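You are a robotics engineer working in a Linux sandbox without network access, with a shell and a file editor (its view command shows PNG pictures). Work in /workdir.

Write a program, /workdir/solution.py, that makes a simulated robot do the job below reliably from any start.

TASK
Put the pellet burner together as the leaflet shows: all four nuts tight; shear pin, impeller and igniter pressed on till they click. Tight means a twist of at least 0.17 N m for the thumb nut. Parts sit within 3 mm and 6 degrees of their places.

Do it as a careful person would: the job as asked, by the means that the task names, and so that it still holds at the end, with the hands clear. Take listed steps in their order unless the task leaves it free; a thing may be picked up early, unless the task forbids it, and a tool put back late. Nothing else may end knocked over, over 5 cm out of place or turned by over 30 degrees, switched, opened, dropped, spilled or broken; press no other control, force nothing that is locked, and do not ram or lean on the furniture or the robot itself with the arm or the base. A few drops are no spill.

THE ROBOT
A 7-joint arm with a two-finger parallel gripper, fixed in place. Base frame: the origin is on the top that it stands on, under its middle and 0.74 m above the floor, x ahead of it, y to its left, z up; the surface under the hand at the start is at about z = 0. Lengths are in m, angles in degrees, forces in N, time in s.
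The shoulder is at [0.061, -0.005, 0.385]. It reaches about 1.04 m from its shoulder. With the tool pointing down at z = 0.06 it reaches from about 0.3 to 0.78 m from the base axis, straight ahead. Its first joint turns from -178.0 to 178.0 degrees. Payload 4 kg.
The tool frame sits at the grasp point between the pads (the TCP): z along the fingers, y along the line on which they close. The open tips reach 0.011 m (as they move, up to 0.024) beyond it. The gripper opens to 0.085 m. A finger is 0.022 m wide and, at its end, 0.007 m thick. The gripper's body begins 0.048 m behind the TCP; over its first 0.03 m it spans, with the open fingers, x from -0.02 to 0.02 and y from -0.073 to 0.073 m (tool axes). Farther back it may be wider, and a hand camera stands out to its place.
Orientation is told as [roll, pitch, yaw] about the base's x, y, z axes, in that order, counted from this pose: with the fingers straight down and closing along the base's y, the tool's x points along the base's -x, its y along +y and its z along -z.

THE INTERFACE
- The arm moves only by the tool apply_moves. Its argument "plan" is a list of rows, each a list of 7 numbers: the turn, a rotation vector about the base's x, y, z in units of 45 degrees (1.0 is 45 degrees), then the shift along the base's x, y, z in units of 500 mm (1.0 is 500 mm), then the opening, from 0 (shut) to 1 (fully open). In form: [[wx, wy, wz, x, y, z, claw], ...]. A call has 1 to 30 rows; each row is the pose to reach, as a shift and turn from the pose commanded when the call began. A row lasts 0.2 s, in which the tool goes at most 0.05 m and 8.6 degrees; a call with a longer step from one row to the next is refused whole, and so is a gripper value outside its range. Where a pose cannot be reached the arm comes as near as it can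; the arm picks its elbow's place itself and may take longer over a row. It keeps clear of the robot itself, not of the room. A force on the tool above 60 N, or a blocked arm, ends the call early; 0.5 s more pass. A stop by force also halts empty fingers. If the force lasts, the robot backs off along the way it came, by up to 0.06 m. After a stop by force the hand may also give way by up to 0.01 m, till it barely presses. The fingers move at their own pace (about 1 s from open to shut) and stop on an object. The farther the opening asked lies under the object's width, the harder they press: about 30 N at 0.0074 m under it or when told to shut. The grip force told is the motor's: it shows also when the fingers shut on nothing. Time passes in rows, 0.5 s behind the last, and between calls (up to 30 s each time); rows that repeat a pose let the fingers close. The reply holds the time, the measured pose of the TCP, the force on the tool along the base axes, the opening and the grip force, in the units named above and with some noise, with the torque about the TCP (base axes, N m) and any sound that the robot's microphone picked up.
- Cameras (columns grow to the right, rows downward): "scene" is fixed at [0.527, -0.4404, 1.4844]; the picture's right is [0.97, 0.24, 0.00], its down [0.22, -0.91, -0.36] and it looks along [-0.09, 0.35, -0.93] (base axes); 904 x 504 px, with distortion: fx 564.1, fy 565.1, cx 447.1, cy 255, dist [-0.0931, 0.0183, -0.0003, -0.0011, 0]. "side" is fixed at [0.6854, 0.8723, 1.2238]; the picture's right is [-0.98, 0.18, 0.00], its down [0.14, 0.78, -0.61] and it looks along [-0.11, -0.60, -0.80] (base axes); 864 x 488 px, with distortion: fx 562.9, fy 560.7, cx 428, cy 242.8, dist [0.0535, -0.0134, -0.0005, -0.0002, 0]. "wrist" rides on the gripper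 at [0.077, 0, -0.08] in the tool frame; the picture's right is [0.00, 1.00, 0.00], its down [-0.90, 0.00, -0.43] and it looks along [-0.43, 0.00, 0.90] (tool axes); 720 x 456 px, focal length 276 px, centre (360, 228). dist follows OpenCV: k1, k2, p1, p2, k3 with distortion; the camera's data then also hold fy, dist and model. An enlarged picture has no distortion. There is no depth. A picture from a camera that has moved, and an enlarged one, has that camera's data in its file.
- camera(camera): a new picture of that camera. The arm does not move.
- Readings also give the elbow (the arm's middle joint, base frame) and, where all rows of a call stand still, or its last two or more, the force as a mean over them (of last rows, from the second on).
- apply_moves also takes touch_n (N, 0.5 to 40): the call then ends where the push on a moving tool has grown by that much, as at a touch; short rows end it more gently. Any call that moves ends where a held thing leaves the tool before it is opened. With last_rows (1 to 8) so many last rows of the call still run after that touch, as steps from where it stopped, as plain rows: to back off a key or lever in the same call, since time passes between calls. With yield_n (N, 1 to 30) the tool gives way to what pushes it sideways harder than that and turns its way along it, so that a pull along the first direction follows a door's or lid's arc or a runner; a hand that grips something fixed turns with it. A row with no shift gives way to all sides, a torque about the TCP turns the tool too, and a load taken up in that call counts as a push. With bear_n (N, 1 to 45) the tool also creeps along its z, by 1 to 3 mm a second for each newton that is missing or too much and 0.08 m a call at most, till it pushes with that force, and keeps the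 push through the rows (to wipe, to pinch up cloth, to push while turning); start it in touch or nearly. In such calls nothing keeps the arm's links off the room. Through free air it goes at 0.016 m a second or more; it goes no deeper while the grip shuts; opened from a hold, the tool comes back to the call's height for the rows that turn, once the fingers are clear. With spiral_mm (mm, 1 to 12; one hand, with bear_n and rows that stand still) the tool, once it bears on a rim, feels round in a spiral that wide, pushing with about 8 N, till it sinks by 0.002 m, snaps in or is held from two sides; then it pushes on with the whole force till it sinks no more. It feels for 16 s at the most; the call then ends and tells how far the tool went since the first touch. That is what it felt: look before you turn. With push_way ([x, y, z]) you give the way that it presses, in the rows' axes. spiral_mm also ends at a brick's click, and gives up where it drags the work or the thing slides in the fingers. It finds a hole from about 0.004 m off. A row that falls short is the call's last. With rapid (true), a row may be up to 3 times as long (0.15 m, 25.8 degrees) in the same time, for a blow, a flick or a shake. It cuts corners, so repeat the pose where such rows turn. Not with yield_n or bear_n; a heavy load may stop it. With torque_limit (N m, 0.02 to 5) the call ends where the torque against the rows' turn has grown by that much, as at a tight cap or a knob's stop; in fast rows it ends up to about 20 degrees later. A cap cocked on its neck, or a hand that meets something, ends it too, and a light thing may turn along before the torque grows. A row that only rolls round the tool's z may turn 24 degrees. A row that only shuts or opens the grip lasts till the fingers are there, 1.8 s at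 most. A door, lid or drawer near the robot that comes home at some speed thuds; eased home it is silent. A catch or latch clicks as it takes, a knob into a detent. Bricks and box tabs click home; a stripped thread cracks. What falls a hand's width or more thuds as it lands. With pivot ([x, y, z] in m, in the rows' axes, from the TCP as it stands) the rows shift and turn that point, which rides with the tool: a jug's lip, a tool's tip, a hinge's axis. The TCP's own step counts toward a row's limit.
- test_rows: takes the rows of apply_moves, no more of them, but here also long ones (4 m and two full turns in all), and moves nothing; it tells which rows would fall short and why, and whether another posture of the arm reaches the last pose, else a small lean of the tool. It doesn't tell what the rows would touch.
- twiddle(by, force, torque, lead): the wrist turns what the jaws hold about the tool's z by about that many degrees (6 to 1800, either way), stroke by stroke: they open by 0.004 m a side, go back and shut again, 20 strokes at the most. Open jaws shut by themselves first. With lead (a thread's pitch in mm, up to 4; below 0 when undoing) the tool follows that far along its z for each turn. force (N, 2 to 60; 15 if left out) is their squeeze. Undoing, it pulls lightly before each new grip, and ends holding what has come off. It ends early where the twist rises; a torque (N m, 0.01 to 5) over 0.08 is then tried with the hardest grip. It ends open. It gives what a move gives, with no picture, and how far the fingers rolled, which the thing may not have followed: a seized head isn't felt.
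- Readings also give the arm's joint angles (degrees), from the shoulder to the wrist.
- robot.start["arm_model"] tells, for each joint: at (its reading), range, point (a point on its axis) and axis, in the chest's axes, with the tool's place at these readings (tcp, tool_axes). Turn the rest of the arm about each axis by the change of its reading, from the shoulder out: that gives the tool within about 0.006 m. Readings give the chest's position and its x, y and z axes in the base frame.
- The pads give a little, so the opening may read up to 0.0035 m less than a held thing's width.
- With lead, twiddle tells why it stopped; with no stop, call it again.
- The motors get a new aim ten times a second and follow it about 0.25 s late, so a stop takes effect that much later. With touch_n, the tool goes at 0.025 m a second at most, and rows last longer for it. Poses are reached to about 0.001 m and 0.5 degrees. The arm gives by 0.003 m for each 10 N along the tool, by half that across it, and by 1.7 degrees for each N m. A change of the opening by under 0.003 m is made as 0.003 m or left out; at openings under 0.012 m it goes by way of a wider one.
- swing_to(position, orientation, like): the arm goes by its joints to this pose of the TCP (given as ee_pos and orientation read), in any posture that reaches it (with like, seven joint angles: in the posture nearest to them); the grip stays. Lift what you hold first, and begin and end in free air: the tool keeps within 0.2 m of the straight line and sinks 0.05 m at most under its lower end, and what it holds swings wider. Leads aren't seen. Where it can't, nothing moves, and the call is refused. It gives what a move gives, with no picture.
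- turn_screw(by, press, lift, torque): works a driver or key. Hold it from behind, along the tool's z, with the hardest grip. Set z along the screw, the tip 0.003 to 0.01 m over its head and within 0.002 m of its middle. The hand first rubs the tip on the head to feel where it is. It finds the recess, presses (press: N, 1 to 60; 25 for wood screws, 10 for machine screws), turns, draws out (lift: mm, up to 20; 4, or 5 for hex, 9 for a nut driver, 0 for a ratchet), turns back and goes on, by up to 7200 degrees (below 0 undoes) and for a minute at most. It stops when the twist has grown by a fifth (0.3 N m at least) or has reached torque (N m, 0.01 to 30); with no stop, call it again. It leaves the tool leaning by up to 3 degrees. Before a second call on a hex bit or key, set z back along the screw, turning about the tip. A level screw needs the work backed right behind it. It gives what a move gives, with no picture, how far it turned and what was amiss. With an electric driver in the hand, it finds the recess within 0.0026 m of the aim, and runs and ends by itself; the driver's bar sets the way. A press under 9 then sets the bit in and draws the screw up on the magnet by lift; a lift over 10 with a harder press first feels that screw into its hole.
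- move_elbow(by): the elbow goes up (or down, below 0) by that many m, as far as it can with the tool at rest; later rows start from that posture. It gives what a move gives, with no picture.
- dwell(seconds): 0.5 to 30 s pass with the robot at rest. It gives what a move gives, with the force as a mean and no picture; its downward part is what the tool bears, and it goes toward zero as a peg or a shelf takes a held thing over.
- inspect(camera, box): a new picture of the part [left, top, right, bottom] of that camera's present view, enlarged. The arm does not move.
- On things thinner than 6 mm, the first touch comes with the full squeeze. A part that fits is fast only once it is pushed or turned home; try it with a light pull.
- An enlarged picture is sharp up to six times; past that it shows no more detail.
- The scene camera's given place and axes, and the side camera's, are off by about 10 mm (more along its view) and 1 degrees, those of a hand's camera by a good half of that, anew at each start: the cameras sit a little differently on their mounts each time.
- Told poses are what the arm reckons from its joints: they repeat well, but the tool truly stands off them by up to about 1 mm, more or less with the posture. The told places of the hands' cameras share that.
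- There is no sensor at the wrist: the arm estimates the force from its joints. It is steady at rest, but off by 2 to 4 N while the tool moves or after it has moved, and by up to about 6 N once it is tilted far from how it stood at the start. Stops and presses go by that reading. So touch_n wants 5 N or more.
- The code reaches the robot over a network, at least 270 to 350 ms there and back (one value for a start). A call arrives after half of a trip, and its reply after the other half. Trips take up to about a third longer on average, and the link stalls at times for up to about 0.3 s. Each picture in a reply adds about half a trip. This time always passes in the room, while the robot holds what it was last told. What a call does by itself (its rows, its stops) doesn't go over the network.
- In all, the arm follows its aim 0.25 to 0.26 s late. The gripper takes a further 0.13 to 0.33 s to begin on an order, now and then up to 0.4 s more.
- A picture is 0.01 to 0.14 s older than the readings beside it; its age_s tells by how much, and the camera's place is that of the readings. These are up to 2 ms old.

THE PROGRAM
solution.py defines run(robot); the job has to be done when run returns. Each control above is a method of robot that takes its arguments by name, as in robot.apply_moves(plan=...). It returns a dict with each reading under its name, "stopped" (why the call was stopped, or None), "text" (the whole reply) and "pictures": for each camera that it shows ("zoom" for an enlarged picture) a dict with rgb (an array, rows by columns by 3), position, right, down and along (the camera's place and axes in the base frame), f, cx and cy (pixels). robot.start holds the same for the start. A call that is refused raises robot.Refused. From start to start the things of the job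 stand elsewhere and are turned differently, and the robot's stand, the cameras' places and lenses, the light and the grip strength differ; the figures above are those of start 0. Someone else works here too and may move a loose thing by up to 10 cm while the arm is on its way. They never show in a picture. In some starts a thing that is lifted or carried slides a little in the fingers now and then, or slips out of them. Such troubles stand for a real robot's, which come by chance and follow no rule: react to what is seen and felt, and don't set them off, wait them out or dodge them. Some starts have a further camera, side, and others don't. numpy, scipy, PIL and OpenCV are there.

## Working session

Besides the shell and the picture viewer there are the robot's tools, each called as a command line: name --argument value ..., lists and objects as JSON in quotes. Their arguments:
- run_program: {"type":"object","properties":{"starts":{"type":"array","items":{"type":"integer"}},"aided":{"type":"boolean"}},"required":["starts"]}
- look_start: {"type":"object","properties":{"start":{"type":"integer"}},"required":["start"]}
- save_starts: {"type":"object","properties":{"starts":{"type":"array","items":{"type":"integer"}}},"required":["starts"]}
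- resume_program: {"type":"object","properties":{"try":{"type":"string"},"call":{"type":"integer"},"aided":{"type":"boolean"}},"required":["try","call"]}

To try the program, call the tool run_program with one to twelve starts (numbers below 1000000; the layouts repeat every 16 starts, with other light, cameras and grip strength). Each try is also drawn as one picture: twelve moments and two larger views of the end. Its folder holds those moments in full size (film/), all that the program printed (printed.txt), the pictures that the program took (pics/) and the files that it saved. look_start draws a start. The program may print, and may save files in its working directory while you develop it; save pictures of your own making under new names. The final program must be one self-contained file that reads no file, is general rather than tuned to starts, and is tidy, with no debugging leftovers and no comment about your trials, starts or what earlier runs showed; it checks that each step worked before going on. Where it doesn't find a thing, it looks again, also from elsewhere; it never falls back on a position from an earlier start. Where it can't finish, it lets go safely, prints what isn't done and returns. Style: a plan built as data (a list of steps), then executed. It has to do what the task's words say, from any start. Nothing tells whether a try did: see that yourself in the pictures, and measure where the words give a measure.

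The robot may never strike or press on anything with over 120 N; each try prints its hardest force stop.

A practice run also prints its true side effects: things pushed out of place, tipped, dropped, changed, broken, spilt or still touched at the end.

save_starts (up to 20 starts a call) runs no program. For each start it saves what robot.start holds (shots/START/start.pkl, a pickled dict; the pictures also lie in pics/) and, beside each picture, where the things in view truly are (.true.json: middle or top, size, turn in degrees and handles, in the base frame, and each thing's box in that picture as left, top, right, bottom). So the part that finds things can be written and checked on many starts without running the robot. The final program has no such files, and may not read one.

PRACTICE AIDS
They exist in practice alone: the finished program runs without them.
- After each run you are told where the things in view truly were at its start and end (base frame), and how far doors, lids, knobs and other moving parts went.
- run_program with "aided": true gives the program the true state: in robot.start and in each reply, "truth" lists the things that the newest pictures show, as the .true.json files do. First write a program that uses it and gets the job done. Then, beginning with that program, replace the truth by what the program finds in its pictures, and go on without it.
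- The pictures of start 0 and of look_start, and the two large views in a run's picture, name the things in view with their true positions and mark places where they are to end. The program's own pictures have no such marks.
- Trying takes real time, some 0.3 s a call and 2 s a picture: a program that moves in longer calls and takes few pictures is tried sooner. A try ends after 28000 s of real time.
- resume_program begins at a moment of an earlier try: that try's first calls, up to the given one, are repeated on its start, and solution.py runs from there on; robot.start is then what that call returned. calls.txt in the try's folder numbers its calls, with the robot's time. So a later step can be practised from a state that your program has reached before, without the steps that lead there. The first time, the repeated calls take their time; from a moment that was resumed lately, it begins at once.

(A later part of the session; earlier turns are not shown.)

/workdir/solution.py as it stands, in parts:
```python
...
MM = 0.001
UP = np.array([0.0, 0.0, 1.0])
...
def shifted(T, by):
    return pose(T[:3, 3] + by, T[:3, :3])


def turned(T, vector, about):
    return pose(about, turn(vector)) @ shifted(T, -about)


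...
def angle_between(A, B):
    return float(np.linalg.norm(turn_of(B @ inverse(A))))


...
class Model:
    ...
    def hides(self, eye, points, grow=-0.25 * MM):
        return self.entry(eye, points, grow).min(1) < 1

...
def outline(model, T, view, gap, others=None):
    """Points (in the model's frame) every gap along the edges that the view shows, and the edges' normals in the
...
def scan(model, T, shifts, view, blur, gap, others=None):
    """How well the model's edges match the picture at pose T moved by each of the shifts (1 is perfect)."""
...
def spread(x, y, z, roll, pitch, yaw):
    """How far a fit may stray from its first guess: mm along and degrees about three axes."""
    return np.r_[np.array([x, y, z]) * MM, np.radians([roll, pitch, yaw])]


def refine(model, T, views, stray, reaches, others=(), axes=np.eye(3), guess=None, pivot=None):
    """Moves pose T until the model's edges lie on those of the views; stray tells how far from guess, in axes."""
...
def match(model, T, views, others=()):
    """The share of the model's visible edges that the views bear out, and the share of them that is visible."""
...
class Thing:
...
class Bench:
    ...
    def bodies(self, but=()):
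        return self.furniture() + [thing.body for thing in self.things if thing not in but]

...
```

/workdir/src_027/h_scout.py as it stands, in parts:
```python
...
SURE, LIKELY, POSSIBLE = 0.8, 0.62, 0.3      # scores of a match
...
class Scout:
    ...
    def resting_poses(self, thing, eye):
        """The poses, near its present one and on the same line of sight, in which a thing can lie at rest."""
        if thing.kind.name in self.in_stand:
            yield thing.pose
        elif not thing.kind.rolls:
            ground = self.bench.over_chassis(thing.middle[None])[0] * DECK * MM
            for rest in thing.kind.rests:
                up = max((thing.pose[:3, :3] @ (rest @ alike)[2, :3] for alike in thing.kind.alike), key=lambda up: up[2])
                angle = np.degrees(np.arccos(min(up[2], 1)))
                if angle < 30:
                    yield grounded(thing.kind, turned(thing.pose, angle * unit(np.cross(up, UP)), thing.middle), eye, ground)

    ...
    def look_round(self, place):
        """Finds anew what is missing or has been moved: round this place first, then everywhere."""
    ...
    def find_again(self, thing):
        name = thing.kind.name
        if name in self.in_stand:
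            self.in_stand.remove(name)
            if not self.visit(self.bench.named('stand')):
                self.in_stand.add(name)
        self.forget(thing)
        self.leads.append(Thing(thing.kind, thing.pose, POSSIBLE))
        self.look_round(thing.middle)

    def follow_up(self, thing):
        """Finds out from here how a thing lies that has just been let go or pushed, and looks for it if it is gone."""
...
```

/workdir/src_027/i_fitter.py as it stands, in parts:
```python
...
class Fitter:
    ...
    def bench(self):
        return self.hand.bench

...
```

```bash
cd /workdir; sed -n 1,330p src/i_fitter.py
```

```text
# ---------------------------------------------------------------- taking and fitting parts

TOUCH = 6.0                # N
PRESSES = (22, 31, 40)     # N, tried in turn on a part that has to click
CLICKS = ('click', 'snap')
HOVER = 8.0                # mm between a carried part and its seat's entry while it is lined up
PITCH = 0.85               # mm by which a nut sinks in a turn of the hand
CORNER_RISE = 1.2 * MM     # by which the corners of a tight nut push the pads apart
CORNER_LEVER = 0.0096      # N m of twist that this takes, for each N of squeeze
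NUT_SQUEEZE = 30.0         # N
TIGHT = 0.17               # N m
NUDGES = (0, 0.8, 0.8, 0.8, 0, 1.2, 1.2, 1.7)      # mm aside, each time another way, for tries at a seat


@dataclass
class Release:
    """How a part is let go: its turn in the seat, how many mm above it, and the opening."""
    turn: np.ndarray
    drop: float
    opening: float


class Fitter:
    """Carries out one step of the plan.  After a Trouble, fit goes on from wherever the part then is."""

    def __init__(self, scout, step):
        self.scout, self.hand, self.step, self.fitted = scout, scout.hand, step, None
        self.parkings = self.entries = self.fastenings = self.troubles = 0
        self.nudges = (by * MM * heading(137.5 * k) for k, by in enumerate(itertools.cycle(NUDGES)))

    @property
    def bench(self):
        return self.hand.bench

    def fit(self):
        step = self.step
        waiting = [thing for thing in self.bench.named(step.part) if self.in_place(thing, step.tight)]
        if waiting and not self.hand.load and self.fastenings < 2:
            thing = waiting[0]
        else:
            self.take()
            thing, self.fastenings = self.put_in(), 0
        if not self.clicked():
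            self.check(thing, step.tight)
            if step.fasten:
                self.fastenings += 1
                getattr(self, step.fasten)(thing)
        thing.pose = shifted(self.seated_like(thing), (thing.pose - self.seat())[:3, 3] * [1, 1, 0])
        self.fitted, thing.seated = thing, inverse(self.bench.chassis) @ thing.pose

    def reopen(self):
        """Has the step gone through again: its part is looked at, and fitted anew if it has left its place."""
        self.fitted.seated, self.fitted = None, None

    # ---- the seat

    def seat(self):
        hosts = self.bench.named(self.step.host, fitted=True) or self.bench.named(self.step.host)
        host = hosts[0].pose if hosts else self.bench.chassis
        return pose(host[:3, 3], yaw=yaw_of(host)) @ self.step.seat

    def mouth(self):
        """The seat, moved sideways under the hole of the step's guide."""
        guides, seat = self.bench.named(self.step.guide, fitted=True), self.seat()
        return shifted(seat, (guides[0].pose - seat)[:3, 3] * [1, 1, 0]) if guides else seat

    def seated_like(self, thing):
        """The pose in the seat that is headed as the thing is now."""
        seat = min((self.seat() @ alike for alike in thing.kind.alike), key=lambda T: angle_between(T, thing.pose))
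        return turned(seat, turn_of(thing.pose @ inverse(seat)) * UP, seat[:3, 3])

    def height_of(self, thing):
        """How many mm the thing stands over its seat."""
        return (thing.pose - self.seat())[2, 3] / MM

    def in_place(self, thing, too_high):
        miss = (thing.pose - self.seat())[:3, 3] / MM
        miss[2] -= np.clip(miss[2], 0, too_high)
        seats = [self.seated_like(thing)] if thing.kind.period <= 60 else [self.seat() @ alike for alike in thing.kind.alike]
        return np.linalg.norm(miss) < 2.6 and min(angle_between(T, thing.pose) for T in seats) < (8 if too_high else 5)

    def sight_seat(self, views):
        """Measures the chassis and the parts that the seat is on from here."""
        bench = self.bench
        others = [thing.body for thing in bench.things]
        stray = spread(2, 2, 1, 0.02, 0.02, 0.3)
        bench.place_chassis(refine(CHASSIS, bench.chassis, views, stray, (3, 2, 1.2, 0.8, 0.8), others))
        for host in bench.named(self.step.host, fitted=True) + bench.named(self.step.guide, fitted=True):
            host.pose = refine(*host.body, views, spread(0.7, 0.7, 0.2, 0.1, 0.1, 1), (2, 1.2, 0.8, 0.6), bench.bodies([host]))

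    def check(self, thing, too_high):
        """Makes sure, by looking from here and if need be from elsewhere, that a part which has been let go is in place."""
        hand, model, lifts = self.hand, thing.kind.model, np.arange(-2, 12, 0.7)[:, None] * MM * UP
        expected = self.seated_like(thing)
        for attempt in range(3):
            thing.pose = expected
            if attempt:
                hand.go_to_look(hand.viewpoint(thing.middle, 0.22, thing.corners, attempt))
                self.sight_seat([hand.look()])
            view, guess, others = hand.look(thing.corners, 0.012), self.seated_like(thing), self.bench.bodies([thing])
            scores = scan(model, guess, lifts, view, MM, model.radius / 25, others) - 8 * abs(lifts[:, 2] - 0.6 * too_high * MM)
            thing.pose = refine(model, shifted(guess, lifts[scores.argmax()]), [view], spread(0.7, 0.7, 1.5, 1, 1, 2),
                                (2.5, 1.8, 1.2, 0.8, 0.8), others)
            thing.score = match(model, thing.pose, [view], others)[0] / thing.kind.usual
            if thing.score > LIKELY and self.in_place(thing, too_high):
                return
        self.scout.follow_up(thing)
        raise Trouble(f'the {thing.kind.name} does not sit in its place')

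    # ---- choosing a hold

    def hidden(self, thing, tool):
        """Whether other parts would stand between the camera and the way into the seat."""
        entry = self.step.entry * MM * UP
        eye = apply(shifted(tool, entry + HOVER * MM * UP), WRIST_CAMERA[:3, 3])
        mouth = self.seat()[None, :3, 3] + entry + 3 * MM * UP
        return any(model.hides(apply(inverse(T), eye), apply(inverse(T), mouth))[0] for model, T in self.bench.bodies([thing]))

    def release_for(self, thing, hold, known):
        """The cost of fitting a thing that is held so, and how to let go of it; known keeps what was worked out."""
        seat, drops, best = self.seat(), self.step.drops, (np.inf, None)
        for drop, alike in itertools.product(drops, thing.kind.alike):
            tool, fall = shifted(seat, drop * MM * UP) @ alike @ hold.tool, 2 * drop / max(4, *drops)
            if fall < best[0] and -tool[2, 2] > STEEPEST:
                key = (tuple(np.round(tool[:3] * [300, 300, 300, 3000]).ravel()), hold.width)
                if key not in known:
                    cost, opening = set_cost(self.bench, thing, tool, hold.width)
                    known[key] = cost + 1.5 * (np.isfinite(cost) and self.hidden(thing, tool)), opening
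                cost, opening = known[key]
                if cost + fall < best[0]:
                    best = (cost + fall, Release(alike, drop, opening))
        return best

    def release(self):
        """How to let go of the load in its seat; None if it cannot be fitted as it is held."""
        return self.release_for(self.hand.load, self.hand.hold(), {})[1]

    def choose(self, things):
        """One of these things, a hold on it and the opening to come with.  If no hold lets it be fitted well,
        the hold is one with which it can be laid down better.  None if there is no hold at all."""
        known = {}

        def to_seat(option):
            later = self.release_for(*option, known)[0]
            cost, opening = pick_cost(self.bench, *option) if np.isfinite(later) else (np.inf, None)
            return cost + later, opening

        def to_table(option):
            later = best_rest(option[0].kind, option[1])[0]
            cost, opening = pick_cost(self.bench, *option) if np.isfinite(later) else (np.inf, None)
            return cost + later, opening

        best = None
        for rolled in (False, True):
            if best is None or best[0] > 6:
                options = [(hold.cost, (thing, hold)) for thing in things for hold in possible_holds(thing, rolled)]
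                best = cheapest(options, to_seat, best)
                best = cheapest([(cost + 7 + 5 * self.parkings, option) for cost, option in options], to_table, best)
        return best and (*best[1], best[2])

    def next_holds(self, thing):
        """Some of the best holds with which the thing, lying as it does, could be fitted, or else laid down better."""
        known, holds = {}, sorted(possible_holds(thing, False), key=lambda hold: hold.cost)
        holds = [hold for hold in holds if pads_only(thing, hold)]
        fitting = (hold for hold in holds if self.release_for(thing, hold, known)[0] < 7)
        righting = (hold for hold in holds if best_rest(thing.kind, hold)[0] < tilt_of(thing.pose) / 5 - 2)
        spacing = 6 if thing.kind.period <= 60 and thing.stands else 1
        return list(itertools.islice(fitting, 0, 12 * spacing, spacing)) or list(itertools.islice(righting, 12))

    # ---- taking

    def take(self):
        """Ends with the part in the hand, held so that it can be fitted."""
        hand, name = self.hand, self.step.part
        held = hand.load and hand.load.kind.name == name and hand.holds()
        if held and self.entries < 2 and self.release() and hand.lift_off():
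            return
        for _ in range(5):
            self.free_hand()
            if not self.bench.named(name):
                self.scout.survey()
            if not self.bench.named(name):
                self.troubles += 4      # a search of the whole table stands for several attempts
                raise Trouble(f'the {name} is not found')
            self.pick(self.bench.named(name))
            if hand.load and self.release():
                return
        raise Trouble(f'the {name} cannot be held so that it fits')

    def pick(self, things):
        """Takes one of these things; if none can be held, looks at one anew and pushes it to a freer place."""
        choice = self.choose(things)
        if choice:
            self.fetch(*choice)
        elif not self.scout.visit(things[:1], self.troubles):
            self.scout.find_again(things[0])
        elif self.choose(things) is None:
            self.push_clear(things[0])

    def put_by(self, thing):
        """Takes a part that has fallen on the chassis off it."""
        if not self.hand.load:
            self.pick([thing])
        if not self.hand.load:
            raise Trouble(f'the {thing.kind.name} lies in the way')
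        self.free_hand()

    def reach_in(self, hover, tool):
        hand = self.hand
        self.scout.handled.add(self.step.part)
        hand.go([hover, between(hover, tool, 0.25)])
        if not hand.follow([tool], step=0.005, touch_n=TOUCH):
            hand.go([hover])
            self.scout.look_round(tool[:3, 3])
            raise Trouble('the fingers met something on their way')

    def fetch(self, thing, hold, opening):
        hand, name, before = self.hand, thing.kind.name, thing.pose
        hand.travel(hover_over(thing, thing.pose @ hold.coming))
        hand.grip(opening)
        if self.scout.refit(thing, hand.look(thing.corners, 0.03), 12 * MM) < LIKELY:
            self.scout.find_again(thing)
            raise Trouble(f'the {name} was not where it had been')
        cost, opening = pick_cost(self.bench, thing, hold, 0.2 * MM)
        if np.isinf(cost) or angle_between(before, thing.pose) > 20:
            raise Trouble(f'the {name} needs another hold')
        if abs(opening - hand.opening) > MM:
            hand.grip(opening)
        tool = thing.pose @ hold.coming
        hover = hover_over(thing, tool)
        self.reach_in(hover, tool)
        miss = (inverse(hand.tool) @ tool)[:3, 3] * [1, 0, 1]
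        hand.load_width, hand.told, self.entries = hold.width, '', 0
        hand.grip(0.0)
        if not hand.holds():
            hand.grip(opening)
            hand.go([hover])
            raise Trouble(f'the fingers did not close on the {name}')
        hand.load, hand.in_hand = thing, pose(miss) @ inverse(hold.tool)
        self.scout.in_stand.discard(name)
        if not hand.lift_off():
            raise Trouble(f'the {name} did not come up')
        self.gauge(hand.look(thing.corners, 0.015))

    def push_clear(self, thing):
        """Pushes a thing that cannot be held where it lies to a freer place."""
        hand = self.hand
        tool, shift = best_push(self.bench, thing, self.next_holds(thing))
        hand.travel(backed(tool, 0.08))
        hand.grip(0.0)
        self.reach_in(backed(tool, 0.08), tool)
        hand.follow([shifted(tool, shift)], step=0.005, touch_n=SNAG)
        thing.pose = shifted(thing.pose, (hand.tool - tool)[:3, 3] * [1, 1, 0] - 0.006 * unit(shift))
        back = shifted(hand.aim, -0.006 * unit(shift))
        hand.go([back, backed(back, 0.08)])
        hand.grip(0.06)
        self.scout.follow_up(thing)

    def gauge(self, view):
        """Measures how the load lies in the fingers, where it may have slid."""
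        hand, load = self.hand, self.hand.load
        model, axes, guess = load.kind.model, view.tool[:3, :3], view.tool @ hand.in_hand
        pads = apply(inverse(guess), view.tool[:3, 3] + 0.015 * axes[:, 2])
        shifts, slid = grid(0.012, 0, 0.012, step=MM) @ axes.T, guess
        for axis, angles in ((1, (5, 10, 16)), (0, (3, 6, 12, 18)), (2, (3, 6))):
            trials = []
            for angle in (0, *angles, *np.negative(angles)):
                T = turned(slid, angle * axes[:, axis], apply(slid, pads))
                scores = scan(model, T, shifts, view, MM, model.radius / 25, ()) - 4 * np.linalg.norm(shifts, axis=1)
                trials.append((scores.max() - abs(angle) / 400, shifted(T, shifts[scores.argmax()])))
            slid = max(trials, key=lambda trial: trial[0])[1]
        others = self.bench.bodies([load])
        fits = [refine(model, T, [view], stray, (2.5, 1.8, 1.2, 0.8, 0.6, 0.6), others, axes, pivot=pads)
                for T, stray in ((guess, spread(1, 0.5, 0.4, 0.7, 1.2, 1)), (slid, spread(4, 1, 4, 2, 6, 2)))]
        scores = [match(model, T, [view], others)[0] / load.kind.usual for T in fits]
        best = int(scores[1] > scores[0] + 0.08)
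        if scores[best] < 0.4:
            raise Trouble(f'the {load.kind.name} is not seen in the fingers')
        hand.in_hand, load.pose = inverse(view.tool) @ fits[best], fits[best]

    # ---- letting go

    def sink(self, by, force=TOUCH):
        """Lowers the load by that many mm, or until it bears."""
        hand = self.hand
        hand.follow([shifted(hand.aim, -by * MM * UP)], step=0.003, touch_n=force)
        if not hand.holds():
            raise Trouble(f'the {hand.load.kind.name} has left the fingers')

    def let_go(self, opening, back=0.02):
        hand, thing = self.hand, self.hand.load
        hand.load = None
        hand.grip(opening)
        hand.go([backed(hand.aim, back)], step=0.015)
        return thing

    def lay_aside(self):
        """Lays the load on a free place of the table, as nearly upright as its hold allows."""
        hand, load, hold = self.hand, self.hand.load, self.hand.hold()
        _, rest, lying = best_rest(load.kind, hold)
        if rest is None:
            rest = lying = shifted(load.pose, -load.middle * [1, 1, 0] - load.corners[:, 2].min() * UP)
        load.pose = pose(load.middle * [1, 1, 0]) @ lying
        place, opening = parking_place(self.bench, load, hold, rest, lying, self.next_holds(load))
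        hand.travel(shifted(place, 0.025 * UP) @ hold.tool)
        self.sink(28)
        self.parkings += 1
        self.bench.failures.append(hand.aim)
        self.let_go(opening, 0.05).pose = place @ inverse(rest) @ lying
        self.scout.follow_up(load)

    def free_hand(self):
        """Gets rid of what the hand still holds, or finds what it has lost."""
        hand = self.hand
        if hand.load and hand.holds() and hand.lift_off():
            self.lay_aside()
        elif hand.load:
            thing = self.let_go(min(hand.load_width + 0.01, FULL_OPENING), 0.04)
            if np.linalg.norm((thing.pose - self.seat())[:2, 3]) < 0.02:
                self.scout.leads.append(Thing(thing.kind, self.seated_like(thing), POSSIBLE))
            self.scout.follow_up(thing)

    # ---- putting in

    def line_up(self):
        """Brings the load over the mouth of its seat, and tells how to let go of it."""
        hand, load = self.hand, self.hand.load
        for _ in range(4):
            release = self.release()
            if release is None:
```

```bash
cd /workdir; cat dev/gtest2.py; echo ------; cat dev/gev2.py; echo -----; cat dev/t93.py
```

```text
from t79 import *
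from gtest import A,bad
def gauge(K,view,guess,others):
    model,axes=K.model,view.tool[:3,:3]
    pads = apply(inverse(guess), view.tool[:3, 3] + 0.015 * axes[:, 2])
    L=lambda T: len(outline(model,T,view,model.radius/50,())[0])
    shifts = grid(0.012, 0, 0.012, step=MM) @ axes.T
    def best(Ts):
        trials=[]
        for angle,T in Ts:
            scores = scan(model, T, shifts, view, MM, model.radius / 25, ())- 4 * np.linalg.norm(shifts, axis=1)
            trials.append((scores.max() - abs(angle) / 400, shifted(T, shifts[scores.argmax()])))
        return max(trials, key=lambda trial: trial[0])[1]
    moved=best([(0,guess)]); slid=guess
    for axis, angles in ((1, (5, 10, 16)), (0, (3, 6, 12, 18)), (2, (3, 6))):
        slid=best([(angle,turned(slid, angle * axes[:, axis], apply(slid, pads))) for angle in (0, *angles, *np.negative(angles))])
    down=np.arange(-14,15)[:,None]*MM*axes[:,2]*[1,1,1]; 
    sank=shifted(guess,(np.arange(-14,15)[:,None]*MM*UP)[scan(model,guess,np.arange(-14,15)[:,None]*MM*UP,view,MM,model.radius/25,()).argmax()])
    fits = [refine(model, T, [view], stray, (2.5, 1.8, 1.2, 0.8, 0.6, 0.6), others, axes, pivot=pads)
            for T, stray in ((guess, spread(1, 0.5, 0.4, 0.7, 1.2, 1)), (slid, spread(4, 1, 4, 2, 6, 2)),(moved,spread(3,1,3,1,1.5,1)),(sank,spread(1,.5,2,.7,1.2,1)))]
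    return fits,[match(model, T, [view], others)[0] / K.usual for T in fits],[L(T) for T in fits]
def one(i):
    c=A[i]; K=KINDS[PLAN[c['j']].part]; v=View(loadpic(c['pic']),c['mount'],c['w']); others=[(KINDS[p.part].model,s) for p,s in zip(PLAN[:c['j']],c['seats'])]
    rng=np.random.default_rng(i); axes=v.tool[:3,:3]; pad=v.tool[:3,3]+.015*axes[:,2]; out=[]
    for trial in range(16 if K.name in('pin','igniter') else 4):
        slid=trial%4
        r=rng.normal(0,.7,3); d=rng.normal(0,.3,3)
        if slid==1: d+=axes.T@UP*rng.uniform(1.5,8)*[1,0,1]; r[1]+=rng.normal(0,1)
        if slid==2: d+=rng.uniform(-3,3,3)*[1,0,1]
        if slid==3: r[1]+=rng.uniform(-18,18); d+=rng.uniform(-2,2,3)*[1,0,1]
        g=shifted(turned(c['T'],axes@r,pad),axes@d*MM)
        fits,sc,L=gauge(K,v,g,others)
        out.append((K.name,i,slid,np.array(sc),np.array(L),[(np.linalg.norm((T-c['T'])[:2,3])*1e3,tilt_of(inverse(c['T'])@T)) for T in fits],np.array([angle_between(T,g) for T in fits])))
    return out
if __name__=='__main__':
    from multiprocessing import Pool
    I=[i for i,c in enumerate(A) if not bad(c) and (PLAN[c['j']].part not in('nut','bearing') or i%3==0)]
    R=sum(Pool(2).map(one,I,chunksize=4),[]); pickle.dump(R,open('gtest2.pkl','wb'))
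------
import pickle,numpy as np
R=pickle.load(open('gtest2.pkl','rb'))
def rule(pen,cap,per):
    return lambda s,L,a:np.argmax(s*np.minimum(1,L/max(L[0],1))**cap-np.array(pen)-a*per)
rules={'old':rule([0,.08,9,9],0,0),**{f'{p} {c} {d}':rule([0,.08,9,p],c,1/d) for p in (.05,.08) for c in (1,) for d in (150,250,400,1e4)}}
names=sorted({r[0] for r in R}); print(' '*24,*[f'{n[:7]:>7}' for n in names])
for slid in range(4):
    print(' '*24,*[f'{sum(r[0]==n and r[2]==slid for r in R):7d}' for n in names])
    for k,f in rules.items():
        row=[sum((lambda e:e[0]>1.5 or e[1]>4)(r[5][f(r[3],r[4],r[6])]) for r in R if r[0]==n and r[2]==slid) for n in names]
        print(f'slid {slid} {k:17}',*[f'{x:7d}' for x in row],sum(row))

f=rule([0,.08,9,.05],1,1/150)
for r in R:
    if r[0] in('auger','impeller') and r[2]==3: print(r[0],r[3].round(2),r[4],r[6].round(0),np.round(r[5],1)[:,0],f(r[3],r[4],r[6]))
-----
from t79 import *
def replay(run,k,pairs,w=.018):
    h,s,f=rebuilt(run,k,'pin'); b=s.bench; pm=picmap(run); K=KINDS['pin']; ims=[]
    h.load=Thing(K,np.eye(4)); b.things.append(h.load)
    for n in pairs:
        close,wide=(View(loadpic(pm[m]),h.mount,w) for m in (n,n+1))
        believed=f.mouth()@at_mm(0,0,f.step.entry+HOVER)
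        h.in_hand=inverse(close.tool)@believed; f.gauge(close); f.sight_seat([close,wide])
        seat=f.seat(); R=seat[:3,:3]; aug=b.named('auger',fitted=True)[0]; mot=b.named('motor',fitted=True)[0]; nom=b.chassis@PLAN[8].seat
        print(n,'tool tilt',turn_of(pose(yaw=-yaw_of(close.tool))@close.tool@inverse(pose(rotation=FINGERS_DOWN))).round(1),'pin-seat',((h.load.pose-seat)[:3,3]@R*1e3).round(1),'pin tilt',(h.load.pose[:3,2]@R*57.3).round(1)[:2],
              'mouth',((f.mouth()-seat)[:3,3]@R*1e3).round(1),'motor',((mot.pose-nom)[:3,3]@R*1e3).round(1),'in hand',(h.in_hand[:3,3]*1e3).round(1),'m',np.round([match(*t.body,[close],b.bodies([t]))[0] for t in (h.load,aug,mot)],2))
        im=(255*(close.rgb/255.)**.8).astype(np.uint8)
        for t,c in ((h.load,(0,255,0)),(aug,(255,0,255)),(mot,(255,255,0))):
            for u in close.project(apply(t.pose,outline(*t.body,close,.4*MM,b.bodies([t]))[0])): cv2.circle(im,(int(u[0]),int(u[1])),1,c,-1)
        ims.append(im)
    mont(ims[:6],3,'/tmp/m.png',1,.8)
if __name__=='__main__': replay(f'027_start{sys.argv[1]}',int(sys.argv[1]),[*map(int,sys.argv[2:])])
```

```bash
cd /workdir; dev/ed.sh <<'E'
sub('src/h_scout.py',"np.arccos(min(up[2], 1))","np.arccos(np.clip(up[2], -1, 1))")
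sub('src/h_scout.py',"""        self.leads.append(Thing(thing.kind, thing.pose, POSSIBLE))
        self.look_round(thing.middle)
""","""        self.leads.append(Thing(thing.kind, thing.pose, POSSIBLE))
        self.look_round(thing.middle)
        self.handled.add(name)
""")
sub('src/i_fitter.py','''        others = self.bench.bodies([load])
        fits = [refine(model, T, [view], stray, (2.5, 1.8, 1.2, 0.8, 0.6, 0.6), others, axes, pivot=pads)
                for T, stray in ((guess, spread(1, 0.5, 0.4, 0.7, 1.2, 1)), (slid, spread(4, 1, 4, 2, 6, 2)))]
        scores = [match(model, T, [view], others)[0] / load.kind.usual for T in fits]
        best = int(scores[1] > scores[0] + 0.08)
        if scores[best] < 0.4:
''','''        lifts, others = np.arange(-14, 15)[:, None] * MM * UP, self.bench.bodies([load])
        sunk = shifted(guess, lifts[scan(model, guess, lifts, view, MM, model.radius / 25, ()).argmax()])
        strays = spread(1, 0.5, 0.4, 0.7, 1.2, 1), spread(1, 0.5, 2, 0.7, 1.2, 1), spread(4, 1, 4, 2, 6, 2)
        fits = [refine(model, T, [view], stray, (2.5, 1.8, 1.2, 0.8, 0.6, 0.6), others, axes, pivot=pads)
                for T, stray in zip((guess, sunk, slid), strays)]
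        scores = np.array([match(model, T, [view], others)[0] / load.kind.usual for T in fits])
        edges = np.array([len(outline(model, T, view, model.radius / 50, ())[0]) for T in fits])
        doubts = np.add((0, 0.05, 0.08), [angle_between(T, guess) / 150 for T in fits])
        best = np.argmax(scores * np.minimum(1, edges / max(edges[0], 1)) - doubts)
        if scores[best] < 0.4:
''')
sub('src/i_fitter.py','''        """Measures how the load lies in the fingers, where it may have slid."""''','''        """Measures how the load lies in the fingers: as it was taken, sunk in them, or slid and turned.  A pose counts
        for less the more of the load's edges it hides."""''')
E
dev/build.sh; awk 'length>130' solution.py | wc -l; python -m pyflakes solution.py 2>/dev/null | head; diff /tmp/solution_027.py solution.py; cd dev; time python t93.py 93 827
```

```text
2518 solution.py
0
1843c1843
<                 angle = np.degrees(np.arccos(min(up[2], 1)))
---
>                 angle = np.degrees(np.arccos(np.clip(up[2], -1, 1)))
1959a1960
>         self.handled.add(name)
2226c2227,2228
<         """Measures how the load lies in the fingers, where it may have slid."""
---
>         """Measures how the load lies in the fingers: as it was taken, sunk in them, or slid and turned.  A pose counts
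>         for less the more of the load's edges it hides."""
2238c2240,2242
<         others = self.bench.bodies([load])
---
>         lifts, others = np.arange(-14, 15)[:, None] * MM * UP, self.bench.bodies([load])
>         sunk = shifted(guess, lifts[scan(model, guess, lifts, view, MM, model.radius / 25, ()).argmax()])
>         strays = spread(1, 0.5, 0.4, 0.7, 1.2, 1), spread(1, 0.5, 2, 0.7, 1.2, 1), spread(4, 1, 4, 2, 6, 2)
2240,2242c2244,2248
<                 for T, stray in ((guess, spread(1, 0.5, 0.4, 0.7, 1.2, 1)), (slid, spread(4, 1, 4, 2, 6, 2)))]
<         scores = [match(model, T, [view], others)[0] / load.kind.usual for T in fits]
<         best = int(scores[1] > scores[0] + 0.08)
---
>                 for T, stray in zip((guess, sunk, slid), strays)]
>         scores = np.array([match(model, T, [view], others)[0] / load.kind.usual for T in fits])
>         edges = np.array([len(outline(model, T, view, model.radius / 50, ())[0]) for T in fits])
>         doubts = np.add((0, 0.05, 0.08), [angle_between(T, guess) / 150 for T in fits])
>         best = np.argmax(scores * np.minimum(1, edges / max(edges[0], 1)) - doubts)
827 tool tilt [  -8.3   -0.8 -179.8] pin-seat [ 0.9  0.3 28.3] pin tilt [0.6 0.4] mouth [0.3 0.3 0. ] motor [ 0.   0.1 -0.2] in hand [ 2.6 -0.2 45.3] m [0.89 0.96 0.8 ]
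real	0m3.243s
user	0m4.163s
sys	0m0.235s
```

```bash
cd /workdir; rm -rf src_028; cp -r src src_028; cp solution.py /tmp/solution_028.py; md5sum solution.py
```

```text
2edfb3558fb48e1e5978d02473c35714  solution.py
```

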